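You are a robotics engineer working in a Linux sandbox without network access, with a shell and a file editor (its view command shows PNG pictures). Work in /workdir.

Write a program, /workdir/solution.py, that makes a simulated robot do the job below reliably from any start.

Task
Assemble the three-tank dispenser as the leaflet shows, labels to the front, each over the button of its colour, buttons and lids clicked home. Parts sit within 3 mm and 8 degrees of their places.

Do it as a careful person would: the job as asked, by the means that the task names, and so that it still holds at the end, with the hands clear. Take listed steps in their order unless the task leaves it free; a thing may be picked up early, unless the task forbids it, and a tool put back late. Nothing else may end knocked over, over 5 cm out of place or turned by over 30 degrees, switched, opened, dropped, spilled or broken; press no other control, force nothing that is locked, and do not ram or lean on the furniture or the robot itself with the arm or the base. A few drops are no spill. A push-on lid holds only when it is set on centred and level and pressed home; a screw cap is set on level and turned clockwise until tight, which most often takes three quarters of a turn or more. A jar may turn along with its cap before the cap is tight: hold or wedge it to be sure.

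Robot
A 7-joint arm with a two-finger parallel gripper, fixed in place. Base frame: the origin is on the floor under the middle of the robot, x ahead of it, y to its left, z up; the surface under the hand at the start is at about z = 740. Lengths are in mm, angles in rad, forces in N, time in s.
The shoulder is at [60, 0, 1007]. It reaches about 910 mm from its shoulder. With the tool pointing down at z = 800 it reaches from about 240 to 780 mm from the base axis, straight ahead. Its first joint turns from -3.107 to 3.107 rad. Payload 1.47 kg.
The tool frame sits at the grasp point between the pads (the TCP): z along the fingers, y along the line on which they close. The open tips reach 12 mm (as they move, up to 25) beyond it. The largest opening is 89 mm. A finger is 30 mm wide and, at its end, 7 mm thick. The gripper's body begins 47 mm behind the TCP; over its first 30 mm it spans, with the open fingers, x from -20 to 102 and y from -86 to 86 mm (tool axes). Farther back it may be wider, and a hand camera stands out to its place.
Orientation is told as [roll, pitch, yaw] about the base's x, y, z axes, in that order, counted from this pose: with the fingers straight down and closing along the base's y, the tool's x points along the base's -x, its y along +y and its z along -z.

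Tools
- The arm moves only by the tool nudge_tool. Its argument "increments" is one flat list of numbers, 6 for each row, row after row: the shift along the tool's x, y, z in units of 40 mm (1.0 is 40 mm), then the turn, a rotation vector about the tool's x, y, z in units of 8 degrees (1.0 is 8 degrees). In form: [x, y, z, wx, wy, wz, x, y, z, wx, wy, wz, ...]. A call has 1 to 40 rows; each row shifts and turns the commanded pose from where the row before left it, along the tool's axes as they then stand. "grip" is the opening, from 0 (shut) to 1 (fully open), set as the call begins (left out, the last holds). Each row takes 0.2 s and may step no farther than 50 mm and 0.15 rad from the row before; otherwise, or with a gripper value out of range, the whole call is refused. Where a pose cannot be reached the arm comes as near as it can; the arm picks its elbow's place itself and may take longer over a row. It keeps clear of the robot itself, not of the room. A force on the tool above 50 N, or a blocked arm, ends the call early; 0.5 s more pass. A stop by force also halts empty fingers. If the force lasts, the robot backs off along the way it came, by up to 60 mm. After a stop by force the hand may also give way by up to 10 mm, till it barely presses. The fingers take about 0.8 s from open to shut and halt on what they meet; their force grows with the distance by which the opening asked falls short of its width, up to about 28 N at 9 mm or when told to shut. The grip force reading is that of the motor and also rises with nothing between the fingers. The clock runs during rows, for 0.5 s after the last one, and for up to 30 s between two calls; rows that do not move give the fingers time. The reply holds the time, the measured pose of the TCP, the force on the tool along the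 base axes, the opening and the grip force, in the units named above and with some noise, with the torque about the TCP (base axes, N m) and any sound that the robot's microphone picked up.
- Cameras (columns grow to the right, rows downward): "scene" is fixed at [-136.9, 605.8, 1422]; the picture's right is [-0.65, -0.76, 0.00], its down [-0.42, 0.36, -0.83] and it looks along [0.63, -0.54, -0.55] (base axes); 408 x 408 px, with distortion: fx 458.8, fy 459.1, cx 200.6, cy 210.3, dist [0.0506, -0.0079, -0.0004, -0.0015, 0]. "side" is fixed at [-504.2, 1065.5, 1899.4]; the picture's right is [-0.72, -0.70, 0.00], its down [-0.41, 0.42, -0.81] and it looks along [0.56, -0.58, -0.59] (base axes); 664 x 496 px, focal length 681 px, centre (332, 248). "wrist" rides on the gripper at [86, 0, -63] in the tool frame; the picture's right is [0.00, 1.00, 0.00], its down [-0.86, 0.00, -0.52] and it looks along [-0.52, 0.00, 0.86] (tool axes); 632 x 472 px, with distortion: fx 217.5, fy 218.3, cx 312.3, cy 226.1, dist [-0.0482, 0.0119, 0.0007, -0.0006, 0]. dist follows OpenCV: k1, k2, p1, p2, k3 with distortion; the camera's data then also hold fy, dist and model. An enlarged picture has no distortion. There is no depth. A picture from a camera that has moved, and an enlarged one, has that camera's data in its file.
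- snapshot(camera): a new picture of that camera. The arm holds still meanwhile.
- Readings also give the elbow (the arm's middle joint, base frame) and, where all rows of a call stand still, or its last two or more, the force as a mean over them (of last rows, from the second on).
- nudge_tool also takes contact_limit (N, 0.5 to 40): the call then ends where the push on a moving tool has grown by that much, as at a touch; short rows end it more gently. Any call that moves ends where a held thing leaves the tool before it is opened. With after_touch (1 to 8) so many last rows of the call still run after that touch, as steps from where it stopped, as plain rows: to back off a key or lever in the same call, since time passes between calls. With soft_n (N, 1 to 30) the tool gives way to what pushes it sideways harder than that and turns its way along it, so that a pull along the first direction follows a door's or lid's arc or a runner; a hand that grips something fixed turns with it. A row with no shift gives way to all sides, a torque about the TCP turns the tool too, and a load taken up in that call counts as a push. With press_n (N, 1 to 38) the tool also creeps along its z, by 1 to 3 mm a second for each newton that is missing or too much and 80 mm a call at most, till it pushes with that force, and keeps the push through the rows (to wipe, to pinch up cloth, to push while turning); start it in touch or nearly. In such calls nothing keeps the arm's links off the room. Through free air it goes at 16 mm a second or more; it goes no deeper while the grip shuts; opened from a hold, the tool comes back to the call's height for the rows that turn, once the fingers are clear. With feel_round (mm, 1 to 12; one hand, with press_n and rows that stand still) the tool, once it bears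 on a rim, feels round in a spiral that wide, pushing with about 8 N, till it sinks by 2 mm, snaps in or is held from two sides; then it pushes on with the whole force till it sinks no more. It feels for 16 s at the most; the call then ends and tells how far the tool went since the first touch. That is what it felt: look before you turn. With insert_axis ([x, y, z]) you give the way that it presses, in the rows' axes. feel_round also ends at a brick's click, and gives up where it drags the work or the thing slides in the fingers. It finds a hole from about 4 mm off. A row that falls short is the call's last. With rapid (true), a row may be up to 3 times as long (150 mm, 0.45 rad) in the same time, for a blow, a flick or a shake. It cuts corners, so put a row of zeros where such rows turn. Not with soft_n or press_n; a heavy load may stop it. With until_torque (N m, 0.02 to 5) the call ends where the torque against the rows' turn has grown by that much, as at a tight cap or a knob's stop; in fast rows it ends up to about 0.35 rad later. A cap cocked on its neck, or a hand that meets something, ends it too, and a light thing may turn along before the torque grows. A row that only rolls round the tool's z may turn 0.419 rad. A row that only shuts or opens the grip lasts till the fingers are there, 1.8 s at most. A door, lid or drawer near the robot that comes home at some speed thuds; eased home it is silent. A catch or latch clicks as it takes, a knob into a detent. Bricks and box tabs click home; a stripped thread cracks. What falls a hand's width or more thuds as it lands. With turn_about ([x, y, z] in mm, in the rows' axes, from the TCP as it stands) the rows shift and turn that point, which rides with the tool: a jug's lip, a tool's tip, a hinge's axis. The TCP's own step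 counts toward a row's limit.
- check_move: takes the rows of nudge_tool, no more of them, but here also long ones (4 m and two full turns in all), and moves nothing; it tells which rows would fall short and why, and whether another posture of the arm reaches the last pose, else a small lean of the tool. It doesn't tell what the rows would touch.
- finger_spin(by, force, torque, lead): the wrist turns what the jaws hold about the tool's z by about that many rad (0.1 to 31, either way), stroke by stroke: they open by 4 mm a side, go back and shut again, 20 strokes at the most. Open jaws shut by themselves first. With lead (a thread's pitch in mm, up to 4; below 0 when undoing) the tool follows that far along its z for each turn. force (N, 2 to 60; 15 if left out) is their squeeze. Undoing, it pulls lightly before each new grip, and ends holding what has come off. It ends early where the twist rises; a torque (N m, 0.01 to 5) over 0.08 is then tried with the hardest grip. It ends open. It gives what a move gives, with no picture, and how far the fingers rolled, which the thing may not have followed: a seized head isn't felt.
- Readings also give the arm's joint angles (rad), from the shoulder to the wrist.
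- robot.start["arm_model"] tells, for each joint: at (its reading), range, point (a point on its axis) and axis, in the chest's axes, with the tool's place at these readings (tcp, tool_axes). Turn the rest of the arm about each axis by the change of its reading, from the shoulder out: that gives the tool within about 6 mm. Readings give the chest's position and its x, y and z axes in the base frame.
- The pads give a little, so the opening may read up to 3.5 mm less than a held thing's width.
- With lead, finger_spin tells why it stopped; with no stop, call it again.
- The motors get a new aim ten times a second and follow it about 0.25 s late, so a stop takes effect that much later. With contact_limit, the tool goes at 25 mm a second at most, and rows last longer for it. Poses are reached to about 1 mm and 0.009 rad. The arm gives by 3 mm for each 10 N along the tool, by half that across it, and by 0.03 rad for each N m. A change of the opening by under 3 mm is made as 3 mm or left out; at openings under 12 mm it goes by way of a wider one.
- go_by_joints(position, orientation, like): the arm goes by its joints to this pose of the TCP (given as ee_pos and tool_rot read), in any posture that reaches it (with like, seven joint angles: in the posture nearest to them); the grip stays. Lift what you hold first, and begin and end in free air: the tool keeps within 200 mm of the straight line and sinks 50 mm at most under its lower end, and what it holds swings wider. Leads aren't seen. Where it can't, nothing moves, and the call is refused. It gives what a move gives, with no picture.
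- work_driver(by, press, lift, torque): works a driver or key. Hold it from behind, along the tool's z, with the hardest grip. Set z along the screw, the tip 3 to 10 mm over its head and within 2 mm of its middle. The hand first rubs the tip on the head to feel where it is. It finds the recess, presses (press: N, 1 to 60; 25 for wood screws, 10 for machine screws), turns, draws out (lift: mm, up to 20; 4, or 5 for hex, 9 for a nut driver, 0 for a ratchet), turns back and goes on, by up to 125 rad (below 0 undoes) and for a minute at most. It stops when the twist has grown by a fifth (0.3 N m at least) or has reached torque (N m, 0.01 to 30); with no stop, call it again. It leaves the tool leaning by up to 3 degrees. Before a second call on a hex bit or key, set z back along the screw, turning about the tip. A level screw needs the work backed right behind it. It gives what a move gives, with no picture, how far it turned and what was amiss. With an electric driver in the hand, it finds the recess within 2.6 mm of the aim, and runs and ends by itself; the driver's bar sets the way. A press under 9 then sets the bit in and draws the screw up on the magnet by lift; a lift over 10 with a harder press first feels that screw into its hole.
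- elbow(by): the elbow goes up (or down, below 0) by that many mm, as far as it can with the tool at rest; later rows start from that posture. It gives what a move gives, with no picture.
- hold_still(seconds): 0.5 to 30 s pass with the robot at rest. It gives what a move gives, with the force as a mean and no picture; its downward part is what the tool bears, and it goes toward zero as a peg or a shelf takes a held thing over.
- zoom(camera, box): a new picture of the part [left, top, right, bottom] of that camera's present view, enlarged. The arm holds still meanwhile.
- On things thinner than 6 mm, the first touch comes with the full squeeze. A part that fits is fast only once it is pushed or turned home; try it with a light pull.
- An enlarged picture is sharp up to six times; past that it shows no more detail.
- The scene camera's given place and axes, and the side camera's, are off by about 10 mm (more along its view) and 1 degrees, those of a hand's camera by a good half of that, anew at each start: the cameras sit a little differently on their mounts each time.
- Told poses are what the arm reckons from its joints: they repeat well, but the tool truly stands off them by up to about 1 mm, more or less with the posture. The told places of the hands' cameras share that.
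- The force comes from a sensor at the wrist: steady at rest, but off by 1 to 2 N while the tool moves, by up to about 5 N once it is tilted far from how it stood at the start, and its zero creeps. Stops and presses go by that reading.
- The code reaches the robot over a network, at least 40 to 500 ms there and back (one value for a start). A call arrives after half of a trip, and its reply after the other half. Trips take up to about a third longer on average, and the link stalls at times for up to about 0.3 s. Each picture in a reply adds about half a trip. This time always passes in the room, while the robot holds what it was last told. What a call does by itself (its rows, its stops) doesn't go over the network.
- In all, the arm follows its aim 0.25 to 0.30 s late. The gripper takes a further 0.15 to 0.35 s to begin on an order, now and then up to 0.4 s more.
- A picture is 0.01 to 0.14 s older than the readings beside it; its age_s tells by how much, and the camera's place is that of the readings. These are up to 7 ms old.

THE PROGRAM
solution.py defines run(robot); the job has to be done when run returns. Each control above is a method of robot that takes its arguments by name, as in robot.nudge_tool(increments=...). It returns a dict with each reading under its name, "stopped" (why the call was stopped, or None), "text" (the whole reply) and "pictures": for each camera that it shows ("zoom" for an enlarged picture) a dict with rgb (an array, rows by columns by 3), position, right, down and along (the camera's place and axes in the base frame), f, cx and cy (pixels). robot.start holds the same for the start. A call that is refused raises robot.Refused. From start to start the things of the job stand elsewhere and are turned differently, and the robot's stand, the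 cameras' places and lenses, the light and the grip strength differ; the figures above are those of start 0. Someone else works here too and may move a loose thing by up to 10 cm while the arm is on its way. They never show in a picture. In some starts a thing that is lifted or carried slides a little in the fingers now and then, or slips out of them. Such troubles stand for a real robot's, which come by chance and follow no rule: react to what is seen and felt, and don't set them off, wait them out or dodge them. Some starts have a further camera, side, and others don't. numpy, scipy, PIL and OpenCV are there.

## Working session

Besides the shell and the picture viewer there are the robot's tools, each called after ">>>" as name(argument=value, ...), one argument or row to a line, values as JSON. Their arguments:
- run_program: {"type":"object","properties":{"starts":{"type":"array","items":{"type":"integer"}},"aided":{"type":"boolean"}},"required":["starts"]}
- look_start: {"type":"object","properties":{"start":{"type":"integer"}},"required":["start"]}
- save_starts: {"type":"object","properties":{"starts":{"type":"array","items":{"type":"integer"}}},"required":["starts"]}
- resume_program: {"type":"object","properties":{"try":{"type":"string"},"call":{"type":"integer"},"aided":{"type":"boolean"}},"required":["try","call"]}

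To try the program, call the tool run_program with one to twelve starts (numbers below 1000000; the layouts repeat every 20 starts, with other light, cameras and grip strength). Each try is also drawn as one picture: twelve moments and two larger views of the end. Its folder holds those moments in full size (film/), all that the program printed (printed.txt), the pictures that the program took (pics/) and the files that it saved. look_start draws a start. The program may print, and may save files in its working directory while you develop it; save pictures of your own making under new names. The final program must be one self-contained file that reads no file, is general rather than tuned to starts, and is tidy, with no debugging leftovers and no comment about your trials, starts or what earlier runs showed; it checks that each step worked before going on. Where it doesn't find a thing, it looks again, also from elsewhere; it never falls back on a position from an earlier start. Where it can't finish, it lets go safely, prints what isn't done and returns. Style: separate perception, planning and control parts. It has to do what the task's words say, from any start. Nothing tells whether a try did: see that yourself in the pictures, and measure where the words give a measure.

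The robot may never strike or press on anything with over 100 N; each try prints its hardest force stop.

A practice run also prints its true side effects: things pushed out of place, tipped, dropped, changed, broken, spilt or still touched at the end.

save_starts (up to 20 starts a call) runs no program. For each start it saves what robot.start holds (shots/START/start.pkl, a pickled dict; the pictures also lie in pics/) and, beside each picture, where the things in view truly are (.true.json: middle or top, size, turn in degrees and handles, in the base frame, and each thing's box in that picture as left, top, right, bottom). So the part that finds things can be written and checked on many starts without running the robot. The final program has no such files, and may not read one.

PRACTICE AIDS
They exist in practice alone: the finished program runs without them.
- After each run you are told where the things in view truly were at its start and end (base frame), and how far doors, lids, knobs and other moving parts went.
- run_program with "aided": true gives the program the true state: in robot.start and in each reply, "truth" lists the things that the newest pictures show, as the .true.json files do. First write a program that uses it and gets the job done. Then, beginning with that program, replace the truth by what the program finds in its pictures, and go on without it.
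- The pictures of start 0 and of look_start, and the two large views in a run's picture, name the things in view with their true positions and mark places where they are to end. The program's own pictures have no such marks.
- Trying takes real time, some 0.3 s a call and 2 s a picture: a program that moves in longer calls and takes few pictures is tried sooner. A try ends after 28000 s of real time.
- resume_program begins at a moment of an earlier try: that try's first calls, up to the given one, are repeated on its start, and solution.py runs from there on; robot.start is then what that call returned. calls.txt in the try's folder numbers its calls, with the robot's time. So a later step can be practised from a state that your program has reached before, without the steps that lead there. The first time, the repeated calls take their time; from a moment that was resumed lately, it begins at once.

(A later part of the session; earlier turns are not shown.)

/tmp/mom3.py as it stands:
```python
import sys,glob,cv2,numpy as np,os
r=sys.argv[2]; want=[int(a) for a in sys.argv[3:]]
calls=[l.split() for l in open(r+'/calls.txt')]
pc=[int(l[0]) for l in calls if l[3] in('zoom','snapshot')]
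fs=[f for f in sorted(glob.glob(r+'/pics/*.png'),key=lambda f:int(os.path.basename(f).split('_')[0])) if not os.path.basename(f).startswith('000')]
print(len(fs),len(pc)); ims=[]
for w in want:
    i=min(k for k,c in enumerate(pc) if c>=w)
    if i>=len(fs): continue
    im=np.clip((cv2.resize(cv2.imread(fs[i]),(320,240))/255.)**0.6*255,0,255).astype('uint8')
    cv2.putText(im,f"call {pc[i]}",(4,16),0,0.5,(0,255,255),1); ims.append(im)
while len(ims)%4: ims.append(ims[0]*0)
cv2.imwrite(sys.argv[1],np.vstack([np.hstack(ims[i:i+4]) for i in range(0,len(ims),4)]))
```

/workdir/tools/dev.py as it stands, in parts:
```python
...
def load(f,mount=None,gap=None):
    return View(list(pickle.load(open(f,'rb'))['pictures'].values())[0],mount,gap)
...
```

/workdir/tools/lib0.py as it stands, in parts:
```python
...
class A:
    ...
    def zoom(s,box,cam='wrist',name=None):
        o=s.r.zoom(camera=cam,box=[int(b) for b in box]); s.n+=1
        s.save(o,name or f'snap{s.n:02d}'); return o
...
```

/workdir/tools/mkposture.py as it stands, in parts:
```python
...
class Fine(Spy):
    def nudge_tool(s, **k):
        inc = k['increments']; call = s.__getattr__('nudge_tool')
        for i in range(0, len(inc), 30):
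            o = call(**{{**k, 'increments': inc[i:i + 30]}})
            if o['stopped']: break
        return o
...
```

View /workdir/view/s75a.png

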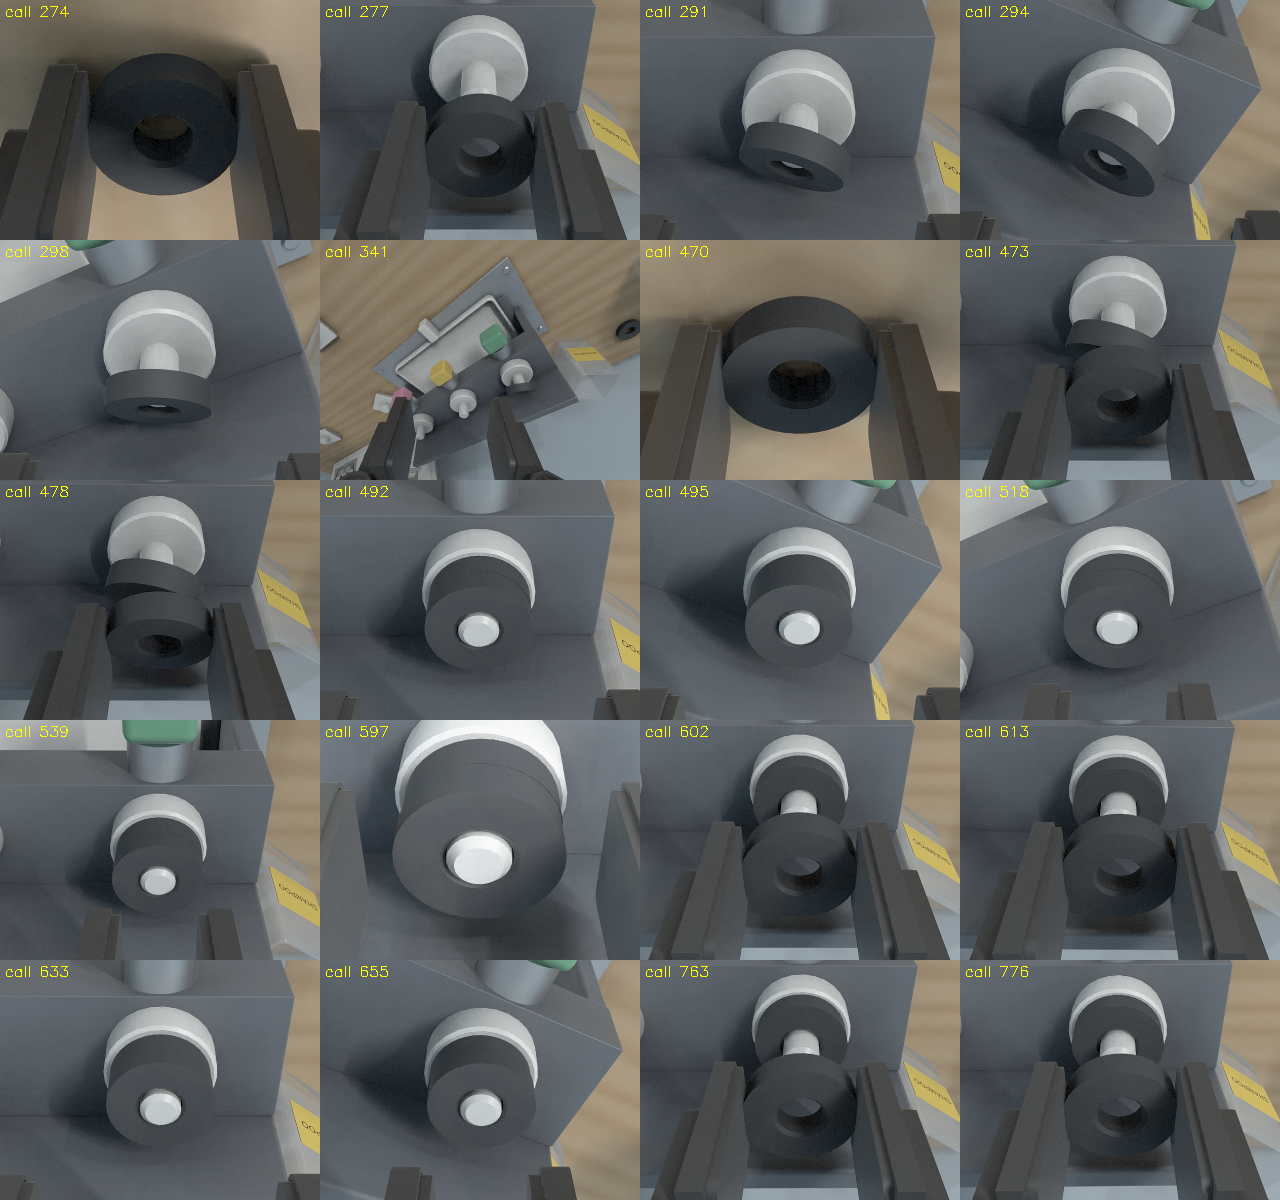

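```bash
cd /workdir && python3 - <<'E'
import json,glob,numpy as np,os
r='/workdir/runs/068_start75'
calls=[l.split() for l in open(r+'/calls.txt')]
pc=[(int(l[0]),l[1]) for l in calls if l[3] in('zoom','snapshot')]
fs=[f for f in sorted(glob.glob(r+'/pics/*.json'),key=lambda f:int(os.path.basename(f).split('_')[0])) if not os.path.basename(f).startswith('000')]
out=[]
for (c,t),f in zip(pc,fs):
    d=json.load(open(f))
    if c>=856 and d['f']>570: out.append(f"{c}:{np.round(d['position']).astype(int).tolist()}".replace(', ',','))
print(' '.join(out))
E
```

```text
858:[532,57,874] 861:[531,57,829] 863:[531,57,829] 866:[563,-26,972] 880:[531,-24,1005] 902:[541,-76,1003] 926:[542,26,1003] 951:[530,-25,991] 1113:[536,-24,945] 1116:[529,-24,900] 1119:[536,-25,901] 1122:[536,-26,925] 1133:[530,-24,1003] 1156:[542,-75,1003] 1180:[541,26,1003] 1204:[530,-25,991] 1259:[564,-22,994] 1262:[563,-22,948] 1264:[563,-22,949] 1267:[563,-26,973] 1281:[563,-26,972] 1295:[531,-25,1004] 1318:[542,-75,1003] 1341:[542,26,1004] 1363:[531,-24,992] 1525:[730,-86,852] 1528:[729,-86,806] 1530:[729,-86,808] 1533:[549,-105,950] 1548:[530,-104,1004] 1555:[736,-25,993] 1558:[736,-25,948] 1560:[736,-25,948] 1563:[565,-186,973] 1577:[564,-185,972] 1599:[530,-183,1002] 1602:[542,-235,1004] 1605:[542,-133,1003] 1665:[568,-186,995] 1668:[567,-186,950] 1670:[567,-186,950] 1673:[565,-184,972] 1689:[531,-185,1004] 1692:[542,-234,1004] 1695:[541,-134,1004] 1699:[531,-185,992] 1850:[748,-173,986] 1853:[744,-173,942] 1856:[740,-172,944] 1859:[574,-183,988] 1863:[456,-175,882] 1870:[531,-185,992] 1877:[400,-212,874] 1880:[402,-210,830] 1882:[401,-210,830] 1885:[565,-186,972] 1897:[531,-184,1004] 1907:[688,93,937] 1936:[529,-104,1050] 1976:[529,-185,1051] 1983:[579,-358,885] 1987:[579,-358,841] 1989:[580,-358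,842] 1992:[568,-127,1064] 2008:[531,-106,1107] 2015:[525,-503,863] 2018:[524,-503,818] 2020:[524,-503,818] 2023:[553,-186,1041] 2044:[530,-184,1107] 2050:[501,-25,971] 2053:[500,-105,971] 2056:[500,-186,970] 2059:[530,-24,991] 2066:[539,7,935] 2069:[539,6,890] 2071:[539,6,890] 2075:[478,119,807] 2086:[592,204,874] 2089:[594,203,830] 2091:[594,203,830] 2094:[506,119,857] 2105:[532,178,875] 2109:[531,179,830] 2111:[531,179,830] 2114:[506,117,857] 2125:[675,94,875] 2129:[674,96,830] 2131:[674,94,830] 2139:[531,-25,992] 2178:[570,35,874] 2181:[569,35,829] 2183:[569,36,830] 2186:[506,118,856] 2198:[508,141,875] 2201:[508,140,829] 2203:[508,140,830] 2206:[506,117,857] 2217:[508,96,875] 2220:[509,97,830] 2222:[509,97,830] 2225:[505,119,857] 2236:[666,138,888] 2239:[664,138,843] 2241:[664,138,844] 2244:[516,118,873] 2255:[647,172,888] 2259:[646,172,843] 2261:[646,172,844] 2264:[518,119,871] 2275:[645,64,888] 2278:[647,65,844] 2280:[647,65,844] 2283:[515,117,871] 2294:[611,44,889] 2297:[610,43,844] 2299:[610,43,844] 2302:[515,119,872] 2313:[702,118,838] 2316:[701,118,792] 2318:[702,117,793] 2321:[482,118,820] 2332:[620,223,837] 2335:[621,223,792] 2337:[621,223,793] 2340:[481,118,818] 2352:[497,64,838] 2355:[496,66,794] 2357:[495,65,793] 2360:[482,120,820] 2368:[552,-25,1007] 2376:[538,213,838] 2379:[538,211,792] 2381:[537,212,792] 2384:[484,117,820] 2396:[536,24,838] 2399:[538,24,792] 2401:[537,24,792] 2405:[481,118,819] 2416:[497,174,837] 2419:[498,173,792] 2421:[499,173,792] 2424:[481,119,818] 2435:[481,118,838] 2438:[482,118,792] 2440:[481,119,793] 2443:[480,118,819] 2454:[686,62,837] 2459:[684,64,792] 2461:[684,64,792] 2464:[482,117,818] 2475:[591,204,874] 2478:[592,204,829] 2480:[592,204,830] 2483:[505,118,857] 2494:[530,178,875] 2497:[531,178,830] 2499:[531,178,830] 2502:[504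,117,857] 2514:[530,57,875] 2517:[529,58,830] 2519:[529,58,831] 2522:[504,118,859] 2533:[675,95,875] 2537:[674,97,830] 2539:[674,96,831] 2547:[531,-25,992] 2550:[531,-104,1107] 2554:[531,-184,1107]
```

```bash
cd /workdir && python3 /tmp/mom3.py view/s75b.png runs/068_start75 866 880 1122 1133 1530 1533 1548 1560 1563 1577 1599 1670 1673 1689 1856 1859 1870 1885 1897 2059; sed -n '1563,1600p;1673,1690p' runs/068_start75/calls.txt | awk '{printf "%s:%.1f%s ", $1, $2-p, ($4=="nudge_tool"?"":substr($4,1,1)); p=$2}'
```

```text
668 668
1563:2409.0z 1564:1.2 1565:1.0 1566:1.0 1567:0.9 1568:0.8 1569:0.9 1570:2.0 1571:1.2 1572:1.3 1573:1.2 1574:2.0 1575:0.9 1576:0.8 1577:0.1z 1578:1.1 1579:1.1 1580:1.0 1581:0.8 1582:0.9 1583:0.9 1584:1.6 1585:1.3 1586:1.2 1587:1.3 1588:1.2 1589:1.3 1590:1.2 1591:1.3 1592:1.2 1593:1.3 1594:1.2 1595:1.3 1596:1.0 1597:0.1c 1598:1.7 1599:0.1z 1600:0.3c 1673:104.8z 1674:1.1 1675:1.1 1676:1.0 1677:0.9 1678:0.8 1679:0.8 1680:2.4 1681:1.3 1682:1.2 1683:1.3 1684:1.2 1685:1.2 1686:1.3 1687:0.1c 1688:1.7 1689:0.1z 1690:0.2c 
```

View /workdir/view/s75b.png

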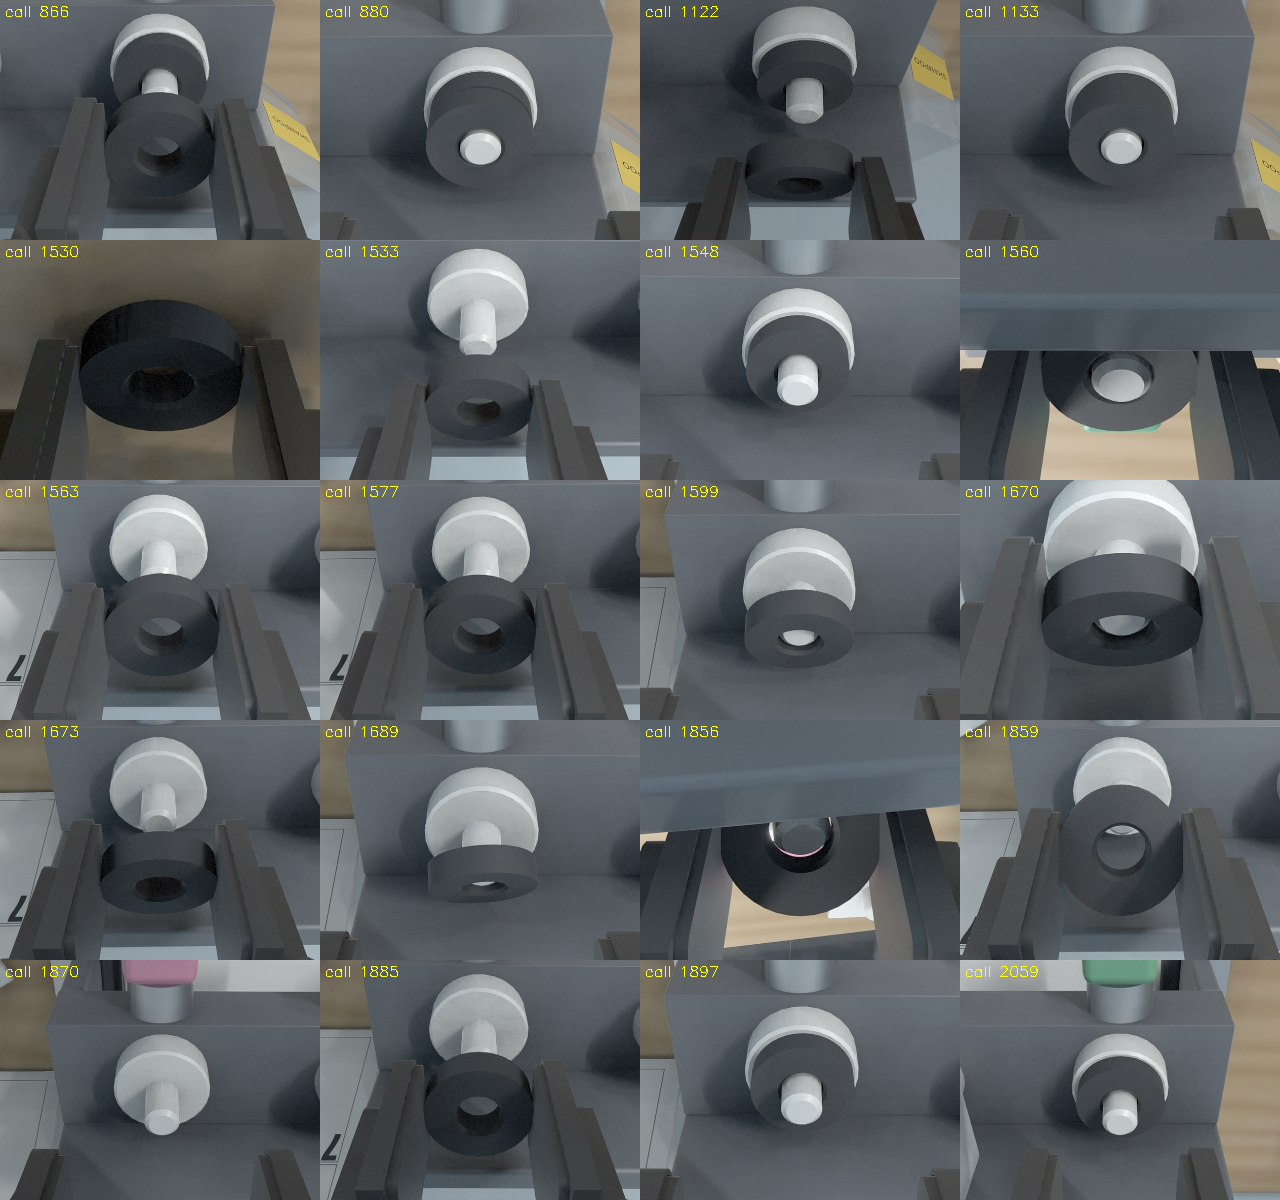

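```bash
cd /workdir && cp solution.py /tmp/final_v4.py && cat > solution.py <<'E'
import numpy as np
def run(robot):
    st = {"o": robot.start}
    def nud(**k):
        st["o"] = o = robot.nudge_tool(**k); return o
    def go(x=0, y=0, z=0, n=1, rest=0, **k): return nud(increments=[-x / 40 / n, y / 40 / n, -z / 40 / n, 0, 0, 0] * n + [0.0] * 6 * rest, **k)
    def to(p, n=1, tries=3):
        for i in range(tries):
            d = np.array(p) - st["o"]["ee_pos"]
            if np.linalg.norm(d) < 0.4: break
            go(*(d if i == 0 else 0.7 * d), n=n if i == 0 else 1)
    def ring():
        o = robot.zoom(camera="wrist", box=[240, 190, 390, 302]); p = np.array(st["o"]["ee_pos"])
        return [(t["name"][:4], t["centre"], t["tilt"]) for t in o["truth"] if "centre" in t and np.linalg.norm((t["centre"] - p)[:2]) < 20]
    top = np.array(robot.start["ee_pos"]); print(top, robot.start["tool_rot"], robot.start["finger_gap"], robot.start["grip_force"], ring())
    o = go(rest=2); F0, M0 = np.array(o["mean force"]), np.array(o["moment"])
    for dx, dy in ((0, 0), (1, 0), (0, 0), (-0.8, 0), (-3.5, 0), (-1.6, 1.6), (-1.6, -1.6), (-2.6, 0), (-1.6, 0)):
        to(top + [dx, dy, 0]); o = go(z=-9, n=6, contact_limit=2.5); line = f"{dx} {dy}: {np.round(o['ee_pos'] - top, 1)} {'stop' if o['stopped'] else ''}"
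        for i in range(3):
            o = go(z=-1.2, rest=2); F = o["mean force"] - F0
            line += f" | z{o['ee_pos'][2] - top[2]:.1f} F{F.round(1)} M{(o['moment'] - M0)[:2].round(2)} g{o['finger_gap']}"
            if F[2] > 3.5: break
        print(line); to(top + [dx, dy, 0], 2, 1)
    print(ring())
E
```

```text
(no output)
```

>>> resume_program(
  try="068_start75",
  call=283,
  aided=true,
)

```text
start 75: the program ran to its end; ended at 492 s after 65 calls; force stops 0; side effects: triple seal1 is still touched; picture: runs/069_start75/film.png
truly, at the start (base frame, mm): drip tray middle [552.0, 206.0, 752.0], turned 91.0 degrees; valve middle [631.0, -384.0, 770.0], turned -135.0 degrees; seal ring middle [776.0, 131.0, 744.0], turned -36.0 degrees; green label tank middle [692.0, 181.0, 785.0], turned -80.0 degrees; valve middle [707.0, -71.0, 770.0], turned 44.0 degrees; seal ring middle [532.0, 386.0, 744.0], turned -135.0 degrees; yellow label tank middle [756.0, 42.0, 785.0], turned -126.0 degrees; valve middle [455.0, -548.0, 770.0], turned 64.0 degrees; seal ring middle [779.0, -173.0, 744.0], turned 47.0 degrees; pink label tank middle [763.0, 245.0, 785.0], turned -92.0 degrees; green push button middle [559.0, -400.0, 753.0], turned -103.0 degrees; tank lid middle [461.0, -248.0, 752.0], turned -96.0 degrees; yellow push button middle [555.0, -486.0, 753.0], turned -99.0 degrees; tank lid middle [641.0, -299.0, 752.0], turned -61.0 degrees; pink push button middle [506.0, -342.0, 753.0], turned -59.0 degrees; tank lid middle [622.0, -522.0, 752.0], turned -11.0 degrees
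truly, at the end (base frame, mm): drip tray middle [616.0, -105.0, 757.0], turned -90.0 degrees; valve middle [650.0, -25.0, 838.0], turned -131.0 degrees; seal ring middle [776.0, 131.0, 744.0], turned -36.0 degrees; green label tank middle [692.0, 181.0, 785.0], turned -80.0 degrees; valve middle [649.0, -186.0, 838.0], turned -136.0 degrees; seal ring middle [652.0, -25.0, 877.0], turned 147.0 degrees; yellow label tank middle [756.0, 42.0, 785.0], turned -126.0 degrees; valve middle [649.0, -105.0, 838.0], turned 79.0 degrees; seal ring middle [779.0, -173.0, 744.0], turned 47.0 degrees; pink label tank middle [763.0, 245.0, 785.0], turned -92.0 degrees; green push button middle [610.0, -25.0, 824.0], turned -90.0 degrees; tank lid middle [461.0, -248.0, 752.0], turned -96.0 degrees; yellow push button middle [610.0, -105.0, 824.0], turned -90.0 degrees; tank lid middle [641.0, -299.0, 752.0], turned -61.0 degrees; pink push button middle [610.0, -185.0, 824.0], turned -90.0 degrees; tank lid middle [622.0, -522.0, 752.0], turned -11.0 degrees
[649.8 -25.3 898. ] [0.004, 0.004, 0.005] 29.9 12.0 [('valv', [650.0, -26.0, 838.0], 0), ('seal', [649.0, -25.0, 876.0], 0)]
0 0: [ 0.3 -0.2 -6.6] stop | z-7.8 F[-0.1  0.  -0.1] M[-0.01 -0.01] g32.0 | z-8.7 F[-0.   0.  -0.1] M[-0.01 -0.02] g32.0 | z-9.7 F[-0.1 -0.1  0. ] M[-0.01 -0.02] g32.0
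1 0: [ 1.  -0.5 -7.2] stop | z-8.1 F[-0.1  0.1  0.2] M[-0.04  0.  ] g32.0 | z-9.2 F[-0.   0.   0.2] M[ 0.   -0.01] g32.0 | z-10.2 F[-0.   0.   0.1] M[ 0.   -0.01] g32.0
0 0: [ 0.3  0.  -8.7]  | z-10.0 F[0.  0.  0.1] M[ 0.   -0.01] g32.0 | z-10.9 F[ 0.1 -0.   0. ] M[ 0.01 -0.01] g32.0 | z-12.9 F[0.2 0.1 0.2] M[-0.02  0.02] g32.0
-0.8 0: [-0.7 -0.3 -6.2] stop | z-6.6 F[0.4 0.2 1.3] M[-0.03 -0.01] g32.0 | z-8.6 F[0.2 0.1 0.5] M[-0.02  0.01] g32.0 | z-9.3 F[0.4 0.1 0.3] M[-0.02  0.01] g32.0
-3.5 0: [-3.2  0.2 -4.5] stop | z-4.5 F[0.1 0.1 2.3] M[-0.02 -0.04] g32.0 | z-4.5 F[-0.8  0.2  4.5] M[-0.05  0.01] g32.0
-1.6 1.6: [-1.1  1.6 -5.9] stop | z-6.8 F[ 0.2 -0.1  0.1] M[-0.02  0.01] g32.0 | z-7.8 F[ 0.1 -0.2  0.2] M[0.02 0.02] g32.0 | z-8.1 F[-0.3 -0.3  1.9] M[-0.02  0.01] g32.0
-1.6 -1.6: [-2.3 -1.7 -9. ]  | z-9.2 F[-0.5  0.4  2.5] M[-0.02  0.01] g32.0 | z-9.4 F[-1.1  0.5  4.3] M[0.01 0.01] g32.0
-2.6 0: [-2.7  0.6 -8.8]  | z-9.8 F[-0.2 -0.1  0.3] M[-0.01 -0.02] g32.0 | z-10.1 F[-0.  -0.4  1.7] M[-0.04 -0.02] g32.0 | z-12.2 F[0.1 0.1 0.3] M[-0.06  0.03] g32.0
-1.6 0: [-1.7 -0.1 -8.8]  | z-9.1 F[-0.5  0.1  2.2] M[-0.02  0.03] g32.0 | z-9.2 F[-1.1  0.2  4.1] M[0.   0.04] g32.0
[('valv', [650.0, -25.0, 838.0], 0), ('seal', [652.0, -25.0, 877.0], 3)]
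```

```bash
cd /workdir && cp /tmp/final_v4.py solution.py && ls && wc -l src/* && cat src/70_job.py
```

```text
__pycache__
log.txt
pics
runs
shots
solution.py
src
src_v1
src_v2
src_v3
src_v4
src_v5
src_v6
src_v7
src_v8
src_v9
start0
tools
view
    22 src/00_head.py
   139 src/10_geometry.py
   132 src/20_shapes.py
   318 src/30_vision.py
   453 src/40_scene.py
   614 src/50_planning.py
   193 src/60_control.py
   256 src/65_worker.py
   492 src/70_job.py
  2619 total
# ======================================================================================
# Control: taking parts up and setting them down
# ======================================================================================

class Handler(Worker):
    """Takes parts up, watches how they lie in the fingers, and sets them down."""

    def __init__(self, robot):
        super().__init__(robot)
        self.width = 0.0   # of the part in the fingers

    def holding(self, kind):
        """Tells whether the opening fits the part's width; a rubber ring gives more."""
        gap = self.arm.gap
        return -(7 if kind == "ring" else 3.5) < gap - self.width < 3 and gap > self.arm.asked_gap + 1.5

    def find_again(self, thing, span, blockers):
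        """A close look at a part that is about to be gripped. Gives its pose; if hidden, as last seen."""
        yaws = turns(thing.kind, span if RESTS[thing.kind][thing.tilt] else 0)
        view = self.camera.close(thing.corners, span + 6)
        if not in_sight(view, thing, blockers):
            LOG("  hidden")
            return thing.pose
        seen = examine([view], thing, self.scene.wood, blockers, (span, span, 0), yaws)
        LOG("  seen", DEBUG[-1].notes, SHOW(inverse(thing.pose) @ DEBUG[-1].pose))
        if seen is None or (thing.kind == "button" and abs(wrap(seen.hue - thing.hue)) > 0.7):
            raise Trouble(f"the {thing.kind} is no longer where it was")
        return seen.pose

    def pick(self, grasp):
        """Grips a part, after checking that nothing near it has been moved, and measures how it is held."""
        arm, scene, thing = self.arm, self.scene, grasp.thing
        LOG("PICK", thing.kind, thing.tilt, grasp.part[:3, 3], "cost", round(grasp.cost, 2), "gap", grasp.gap, SHOW(grasp.pose @ FINGERS_DOWN))
        self.planner.tried.append(grasp.pose)
        lift = scene.table.height + FREE_AIR - apply(grasp.pose, hand_points(grasp.gap))[:, 2].min()
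        self.travel_with(shift(z=max(lift, 45)) @ grasp.pose, grasp.gap, with_leeway(grasp.pose))
        arm.rest()
        if scene.changed(self.camera.whole(), grasp.part[:3, 3]):
            raise Trouble("something has been moved")
        arm.approach(shift(z=45) @ grasp.pose)
        blockers = scene.everything(but=thing)
        thing.pose = self.find_again(thing.at(grasp.part), 8.0, blockers)
        target = thing.pose @ grasp.hand
        arm.move(shift(z=45) @ target)
        arm.approach(target)
        arm.settle(target, 1.0)
        closer = self.find_again(thing, 2.0, blockers)
        if apart(closer, thing.pose) > 3:
            thing.pose = closer
            arm.approach(closer @ grasp.hand)
        arm.grip(HANDLING[thing.kind].shut, to_hold=True)
        self.width = grasp.width
        if not self.holding(thing.kind):
            raise Trouble(f"the fingers missed the {thing.kind}")
        fit = fit_shape([self.camera.close(thing.corners, 10)], squeezed(thing.kind, grasp.hand, arm.gap),
                        thing.pose, (2, 3, 0, 0, 0, 0.05), FINE, blockers, thing.ground)
        LOG("  gripped", round(fit.match, 2), fit.points, SHOW(grasp.hand @ inverse(arm.pose) @ fit.pose))
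        gone = [thing, *self.planner.contents(thing)]
        scene.loose = [other for other in scene.loose if other not in gone]
        may_hide_parts = thing.kind == "tray" and any(self.lost.values())
        self.stale |= len(gone) > 1 or may_hide_parts
        self.held = thing.at(inverse(arm.pose) @ fit.pose)
        self.draw_out()

    def draw_out(self):
        """Takes a tray or a button that reaches into the housing out to the front."""
        arm, housing = self.arm, self.scene.housing
        x, y, z = apply(inverse(housing) @ arm.pose, self.held.corners).T
        inside = (x > -37) & (x < WALL_FRONT + 3) & (np.abs(y) < 112) & (z < SHELF_TOP - 3)
        if HANDLING[self.held.kind].way[0] and inside.any():
            arm.approach(shift(z=max(PLATE_TOP + 12 - z.min(), 0)) @ arm.aim)
            arm.approach(shift(*housing[:3, 0] * (-62 - x[inside].max())) @ arm.aim)

    def check_hold(self, also=np.zeros((0, 3))):
        """Measures anew how the part lies between the fingers: it may have slid.

        Gives the picture, which shows some further points as well.
        """
        held = self.held
        if not self.holding(held.kind):
            raise Trouble(f"the {held.kind} has left the fingers")
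        corners = apply(self.arm.pose, held.corners)
        view = self.camera.close(np.r_[corners, corners - 20 * UP, also], 12)
        pose = find_in_fingers(view, held, self.arm.gap, self.scene.built())
        held.pose = inverse(view.tool) @ (shift(z=-12) @ view.tool @ held.pose if pose is None else pose)
        if pose is None:
            raise Trouble(f"it can't be told how the {held.kind} lies in the fingers")
        return view

    def let_go(self):
        self.arm.grip(self.width + 9)
        self.held = None

    def put_down(self, depth):
        """Lowers the held part until it touches something, and lets go."""
        self.arm.feel(shift(z=-depth) @ self.arm.aim, 3.0, 2.0)
        if not self.holding(self.held.kind):
            raise Trouble(f"the {self.held.kind} has left the fingers")
        self.let_go()

    def set_aside(self, tilt, keep_free=()):
        """Sets the held part down on a free spot of the table, at this tilt."""
        arm, held = self.arm, self.held
        self.draw_out()
        spots = self.planner.free_spots(held.at(arm.pose @ held.pose), inverse(held.pose), tilt, keep_free)
        for spot in itertools.islice(spots, 6):
            LOG("ASIDE", held.kind, tilt, spot.pose[:3, 3], SHOW(spot.pose @ inverse(held.pose) @ FINGERS_DOWN))
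            down = spot.pose @ inverse(held.pose)
            if self.glide(shift(z=CARRY_GAP) @ down, with_leeway(down)):
                self.check_hold()
                arm.move(shift(z=CARRY_GAP) @ spot.pose @ inverse(held.pose))
                self.put_down(CARRY_GAP + 8)
                self.scene.loose.append(spot)
                self.stale |= tilt != held.tilt
                if spot.kind == "tank" and spot.hue is None and not self.stale:
                    self.rise()
                    self.scene.loose[-1] = self.study_tank(spot, [], False)
                return
        raise NoWay(f"there is no room to set the {held.kind} down")

    def clear_away(self, things, keep_free=()):
        """Moves one of these things, or something that hinders that, to a free spot."""
        grasp = self.planner.grasp_for_clearing(things)
        if grasp is None:
            raise NoWay(f"the {things[0].kind} can't be taken up")
        self.pick(grasp)
        self.set_aside(grasp.thing.tilt, [(WORKING_ROOM, self.scene.housing), *keep_free])

    def stand_up(self, thing):
        """Turns a fallen part toward upright; where it lies badly for that, moves it first."""
        grasp = self.planner.grasp_for_righting(thing)
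        if grasp is None:
            return self.clear_away([thing])
        self.pick(grasp)
        return self.set_aside(righted(thing.tilt))

    def recover(self):
        """Gets the hand empty and free after something went wrong."""
        arm = self.arm
        with contextlib.suppress(*MISHAPS):
            arm.rest()
            if self.held and self.holding(self.held.kind):
                self.set_aside(self.held.tilt)
        if self.held:
            self.stale = True
            with contextlib.suppress(Trouble):
                if self.holding(self.held.kind):
                    lowest = apply(arm.pose, hand_points(arm.gap))[:, 2].min()
                    self.put_down(lowest - self.scene.table.height + 2)
            self.held = None
        with contextlib.suppress(Trouble):
            if arm.loaded:
                arm.grip(arm.gap + 9)
            self.rise()


# ======================================================================================
# The job
# ======================================================================================

TRAY = ("tray", 1)
STEPS = [TRAY] + [(kind, bay) for kind in ("button", "valve", "ring", "tank", "lid") for bay in range(3)]
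RESTS_ON = {"ring": "valve", "tank": "ring", "lid": "tank"}
COLOURED = ("button", "tank")
BAY_NAMES = ("left", "middle", "right")
ATTEMPTS = 8          # for each step
HARDEST_PUSH = 41.0
THREADED = 8.0        # how far over its seat a ring is let go


class Assembler(Handler):
    """Fetches the parts one by one, puts them in and checks them."""

    def __init__(self, robot):
        super().__init__(robot)
        self.done, self.failures = set(), dict.fromkeys(STEPS, 0)
        self.tray_searched = set()

    def belongs(self, thing, bay):
        """Tells whether a part may go in this bay: buttons and labels must have the leaflet's colour."""
        if thing.kind not in COLOURED:
            return True
        return thing.hue is not None and np.argmin(np.abs(wrap(np.array(self.bay_hues) - thing.hue))) == bay

    def fetch(self, kind, bay):
        """Takes up a part for this seat, after standing it up and clearing away what hinders that."""
        scene, seat = self.scene, seat_of(kind, bay, self.scene.housing)
        for _ in range(10):
            if self.stale:
                self.survey()
            things = [thing for thing in scene.loose if thing.kind == kind]
            ready = [thing for thing in things if not thing.tilt and self.belongs(thing, bay)]
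            fallen = [thing for thing in things if thing.tilt]
            unread = [thing for thing in things if not thing.tilt and kind == "tank" and thing.hue is None]
            grasps = filter(None, [self.planner.grasp_for_seat(thing, seat) for thing in ready])
            grasp = min(grasps, key=lambda grasp: grasp.cost + 4 * len(grasp.in_way), default=None)
            if grasp and not grasp.in_way:
                return self.pick(grasp)
            if grasp:
                self.clear_away(grasp.in_way, [(hand_shape(grasp.gap), grasp.pose)])
            elif self.may_lie_in_tray(kind, bay, ready + fallen):
                self.take_tray_out()
                raise NoWay("the tray has to go back in first")
            elif ready:
                self.clear_away(ready)
            elif unread:
                self.clear_away(unread)
            elif fallen:
                self.stand_up(fallen[0])
            else:
                raise Missing(f"no {kind} for the {BAY_NAMES[bay]} bay is in sight")
        raise NoWay(f"the way to the {kind} can't be cleared")

    def may_lie_in_tray(self, kind, bay, things):
        """Tells whether the part for a seat may be in the fitted tray, and the tray can come out for it."""
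        tray = self.scene.fitted.get(TRAY)
        if tray is None or (not things and (not self.lost[kind] or (kind, bay) in self.tray_searched)):
            return False
        self.tray_searched.add((kind, bay))
        return (all(thing in self.planner.contents(tray) for thing in things)
                and self.planner.can_fit("tray", tray.pose))

    def take_tray_out(self):
        """Sets the fitted tray aside, so that what lies in it can be seen and reached."""
        tray = self.scene.fitted.pop(TRAY)
        self.scene.loose.append(tray)
        self.done.discard(TRAY)
        self.clear_away([tray])
        self.stale, self.lost = True, dict.fromkeys(SHAPES, 0)

    # ---- Putting a part in

    def local_seat(self, view, kind, bay):
        """The seat as this view shows it: the arm's reckoning is off a little with each posture."""
        scene = self.scene
        in_hand = [(SHAPES[kind], view.tool @ self.held.pose)] if self.held else []
        if kind == "lid":
            tank = scene.fitted["tank", bay]
            freedom = (1.0, 1.0, 0.3, 0, 0, 0.02)
            if in_hand:
                rim = search_shape([view], TANK_RIM, tank.pose, (3, 3, 0), 0.5, deg([-2, 0, 2]), in_hand)
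                fit = fit_shape([view], TANK_RIM, rim, freedom, FINE[2:], in_hand, noise=0.0)
            else:
                fit = fit_shape([view], *tank.placed, freedom, FINE[1:], noise=0.0)
            LOG("  seat", round(fit.match, 2), fit.points, SHOW(inverse(tank.pose) @ fit.pose))
            return fit.pose @ shift(z=HANDLING["lid"].seat[1] - HANDLING["tank"].seat[1])
        fit = fit_shape([view], HOUSING, scene.housing, (1.0, 1.0, 0.3, 0, 0, 0.002), FINE[1:],
                        in_hand + scene.built()[1:], noise=0.0)
        LOG("  seat", round(fit.match, 2), fit.points, SHOW(inverse(scene.housing) @ fit.pose))
        if kind == "ring" and in_hand:   # it has little play on its pin, so the valve itself is aimed at
            valve = fit_shape([view], SHAPES["valve"], seat_of("valve", bay, fit.pose), (1, 1, 0, 0, 0, 0),
                              FINE[1:], in_hand + scene.built(but=("valve", bay)), noise=0.0)
            LOG("  valve", round(valve.match, 2), valve.points, SHOW(inverse(seat_of("valve", bay, fit.pose)) @ valve.pose))
            if valve.match > 0.6:
                return valve.pose @ shift(z=HANDLING["ring"].seat[1] - HANDLING["valve"].seat[1])
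        return seat_of(kind, bay, fit.pose)

    def drive(self, home, way, unloaded, limit_at):
        """Pushes toward home in small steps, up to a force that depends on how far it still is.

        A part that slips on as the hand eases off is pushed again. Gives the distance left; if the
        part has slid in the fingers, the distance at which it was held up.
        """
        arm, clicks, force, held_up = self.arm, self.arm.clicks, 0.0, []

        def short():
            return (home - arm.pose)[:3, 3] @ way

        def finished():
            return force >= limit_at(short()) or short() < -4 or (arm.clicks > clicks and short() < 3)
        for _ in range(30):
            if finished():
                arm.relax(unloaded)
                if finished():
                    break
                force = 0.0
            force = arm.push(way, np.clip((limit_at(short()) - force) / 2.2, 1.0, 3.0), unloaded)
            held_up += [short()] if force > 22 else []
        arm.relax(unloaded)
        LOG("  driven: short", round(short(), 1), "force", round(force, 1), "clicks", arm.clicks - clicks, "side", (home - arm.pose)[:3, 3])
        return 0.0 if arm.clicks > clicks else held_up[0] if held_up and short() < -2.5 else short()

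    def lower_between_rails(self, seat, home):
        """Lowers the tray onto the plate. Where it meets a rail, it steps away from that side."""
        arm, high, unloaded = self.arm, self.arm.aim, self.arm.moment
        for _ in range(6):
            arm.feel(shift(z=-16) @ high, 3.0, 2.5)
            LOG("  lowered", (arm.pose - home)[:3, 3])
            if (arm.pose - home)[2, 3] < 3:
                return True
            arm.move(shift(z=-1.5) @ arm.aim, rest=2)
            high = shift(*-np.sign((arm.moment - unloaded) @ seat[:3, 0]) * 0.8 * seat[:3, 1]) @ high
            arm.move(high)
        return False

    def thread_ring(self, home, unloaded, again):
        """Lowers the ring down its pin, from where it slides home by itself. Tells whether it is on.

        A ring springs out of the fingers if it is forced. So the push is light until the pin shows by
        spreading the fingers, or the aim has been measured again.
        """
        arm = self.arm

        def short():
            return (arm.pose - home)[2, 3]
        before = arm.gap
        LOG("  eased", arm.asked_gap, arm.gap)
        arm.feel(shift(z=THREADED - short()) @ arm.aim, 3.0, 1.5)
        LOG("  felt", (arm.pose - home)[:3, 3], arm.gap, arm.force - unloaded)
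        for _ in range(14):
            if short() < THREADED + 3.5 or not self.holding("ring"):
                break
            force = arm.push(-UP, 1.5 if short() > 14 else 3.0, unloaded)
            if force > (13 if again or arm.gap > before + 0.7 else 6):
                break
        arm.relax(unloaded)
        LOG("  threaded", (arm.pose - home)[:3, 3], arm.gap)
        return short() < 13

    def push_in(self, kind, home, way, unloaded, feel_round=False):
        """Pushes the held part into its seat. Tells whether it got well in."""
        arm, how = self.arm, HANDLING[kind]

        def limit_at(short):
            return 14.0 if short > how.rim - 3 else HARDEST_PUSH if how.clicks or short > 2 else 7.0
        arm.feel(shift(*way * ((home - arm.pose)[:3, 3] @ way + 4)) @ arm.aim, 5.0, 2.5)
        LOG("  felt", (home - arm.pose)[:3, 3])
        short = self.drive(home, way, unloaded, limit_at) if self.holding(kind) else np.inf
        if short > how.rim - 3 and feel_round and self.holding(kind):
            arm.feel_round(way)
            short = self.drive(home, way, unloaded, limit_at)
        return -3.5 < short < 0.55 * how.rim

    def put_in(self, kind, seat, again):
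        """Takes the held part along its way in. Tells whether it got well in; if not, backs out."""
        arm, way = self.arm, seat[:3, :3] @ HANDLING[kind].way
        hover, start, home = [stop @ inverse(self.held.pose) for stop in way_in(kind, seat)]
        arm.move(hover)
        unloaded = arm.rest()
        arm.feel(start, 6.0, 8.0)
        if apart(arm.pose, start) < 4:
            arm.settle(start, 0.4 if kind == "ring" else 0.6, way)
            if kind == "ring":
                went_in = self.thread_ring(home, unloaded, again)
            elif kind == "tray":
                went_in = self.lower_between_rails(seat, home) and self.push_in(kind, home, way, unloaded)
            else:
                went_in = self.push_in(kind, home, way, unloaded, again)
            if went_in:
                return True
            arm.move(start)
        arm.move(hover)
        return False

    def insert(self, kind, bay):
        """Puts the held part in its seat and lets go. Gives the seat as it was seen."""
        seat = seat_of(kind, bay, self.scene.housing)
        hover, start, home = [stop @ inverse(self.held.pose) for stop in way_in(kind, seat)]
        self.travel(hover, [start, *with_leeway(home)])
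        for attempt in range(4):
            view = self.check_hold(Thing(kind, seat).corners)
            if not self.planner.can_insert(kind, inverse(self.held.pose), seat):
                raise NoWay(f"the {kind} has slid too far in the fingers")
            seat = self.local_seat(view, kind, bay)
            if self.put_in(kind, seat, attempt > 0) and self.holding(kind):
                self.let_go()
                return seat
        raise Trouble(f"the {kind} doesn't go in")

    def press_home(self, kind, seat):
        """Presses a part that sits in its seat home with the finger tips."""
        arm, how = self.arm, HANDLING[kind]
        (gap, x, z), way = how.press, seat[:3, :3] @ how.way
        home = seat @ hand_pose((x, 0, z + finger_reach(gap)), 0)
        start = shift(*-way * (how.rim + 5)) @ home

        def limit_at(short):
            return HARDEST_PUSH if how.clicks else 28.0 if short > 1.5 else 14.0
        arm.move(shift(z=35) @ arm.aim)
        self.travel_with(start, gap, with_leeway(home))
        unloaded = arm.rest()
        arm.settle(start, 0.8, way)
        arm.feel(shift(*way * (how.rim + 9)) @ arm.aim, 5.0, 2.5)
        self.drive(home, way, unloaded, limit_at)
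        arm.move(start)

    def inspect(self, kind, bay, yaw):
        """Looks at a seat. Gives it as seen, and the part that is found in or just before it."""
        scene, shape, how = self.scene, SHAPES[kind], HANDLING[kind]
        seat = seat_of(kind, bay, scene.housing)
        target = apply(seat, corners_of(shape).mean(0))
        if not self.visit(viewpoint(target, far, heading(seat) + yaw, deg(tilt))
                          for far, tilt in ((190, -8), (190, 0), (240, 0), (300, 8))):
            raise NoWay(f"the {kind} can't be looked at")
        view = self.camera.close(Thing(kind, seat).corners, 22)
        seat = self.local_seat(view, kind, bay)
        others = scene.built(but=(kind, bay))
        along = np.abs(how.way)
        guess = search_shape([view], shape, seat @ shift(*-8 * how.way), 11 * along, 1.0, blockers=others)
        freedom = np.r_[0.6 + 2 * along, 0.02, 0.02, 0.03]
        fit = fit_shape([view], shape, guess, freedom, FINE, others, noise=0.0)
        thing = recognise([view], Thing(kind, fit.pose, match=fit.match), scene.wood, others)
        LOG("  placed", kind, DEBUG[-1].notes, fit.points, SHOW(inverse(seat) @ fit.pose), thing is not None)
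        if thing and kind == "tank":
            thing = read_label([view], thing, scene.wood, others)
        return seat, thing if fit.match > 0.5 else None

    # ---- The steps

    def install(self, kind, bay):
        """Fetches a part and puts it in. One that should click and did not is pressed home."""
        arm, scene = self.arm, self.scene
        self.fetch(kind, bay)
        part, clicks = self.held.at(seat_of(kind, bay, scene.housing)), arm.clicks
        try:
            seat = self.insert(kind, bay)
        except Trouble:
            if self.held and not self.holding(kind) and apart(arm.pose @ self.held.pose, part.pose) < 55:
                scene.fitted[kind, bay] = part   # it may have dropped into its seat; a look there will tell
            raise
        scene.fitted[kind, bay] = part
        if HANDLING[kind].clicks and arm.clicks == clicks:
            self.press_home(kind, seat)

    def confirm(self, kind, bay):
        """Makes sure that the right part is home in a seat, pressing it if it stands out."""
        for yaw in deg([0, 25, -25]):
            seat, thing = self.inspect(kind, bay, yaw)
            if thing is None or not self.belongs(thing, bay):
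                continue
            off = untwist(inverse(seat) @ thing.pose)
            if np.linalg.norm(off[3:]) > deg(6):
                continue
            if off[:3] @ HANDLING[kind].way < -2:
                self.press_home(kind, seat)
            elif np.linalg.norm(off[:3]) < 2.6:
                return
        del self.scene.fitted[kind, bay]
        raise Trouble(f"the {kind} is not in its place")

    def next_step(self):
        """The first step of the leaflet that is not done, can be done and has not been given up."""
        for kind, bay in STEPS:
            ready = kind not in RESTS_ON or (RESTS_ON[kind], bay) in self.done
            if ready and (kind, bay) not in self.done and self.failures[kind, bay] < ATTEMPTS:
                return kind, bay
        return None

    def work(self):
        """Goes through the steps. After a mishap it frees the hand and takes the step up again."""
        while step := self.next_step():
            try:
                LOG("=====", *step)
                LOG_STATE(self)
                if step not in self.scene.fitted:
                    self.install(*step)
                self.confirm(*step)
                self.done.add(step)
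            except MISHAPS as trouble:
                LOG("TROUBLE", *step, trouble, "" if isinstance(trouble, Trouble) else "CRASH " + __import__("traceback").format_exc())
                LOG_STATE(self)
                self.failures[step] += ATTEMPTS / 2 if isinstance(trouble, Missing) else 1
                self.stale |= not isinstance(trouble, NoWay)
                if self.failures[step] >= 2 and step not in self.scene.fitted:
                    self.done.discard((RESTS_ON.get(step[0]), step[1]))   # the part below may be at fault
                self.recover()

    def assemble(self):
        """Does all the steps; then tries again what is left, and looks at each part with nothing on it."""
        self.work()
        self.failures = {step: min(count, ATTEMPTS - 3) for step, count in self.failures.items()}
        self.done = {(RESTS_ON[kind], bay) for kind, bay in self.done if kind in RESTS_ON}
        self.work()


def run(robot):
    try:
        job = Assembler(robot)
    except MISHAPS as trouble:
        print("Nothing is done: the table was not found.", trouble)
        return
    try:
        job.get_bearings()
        LOG_CAL(job)
        job.assemble()
    except MISHAPS as trouble:
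        print("Stopped:", trouble)
    finally:
        job.recover()
    missing = [kind if kind == "tray" else f"{BAY_NAMES[bay]} {kind}" for kind, bay in STEPS
               if (kind, bay) not in job.done]
    print("Not done: " + ", ".join(missing) if missing else "The dispenser is assembled.")
```

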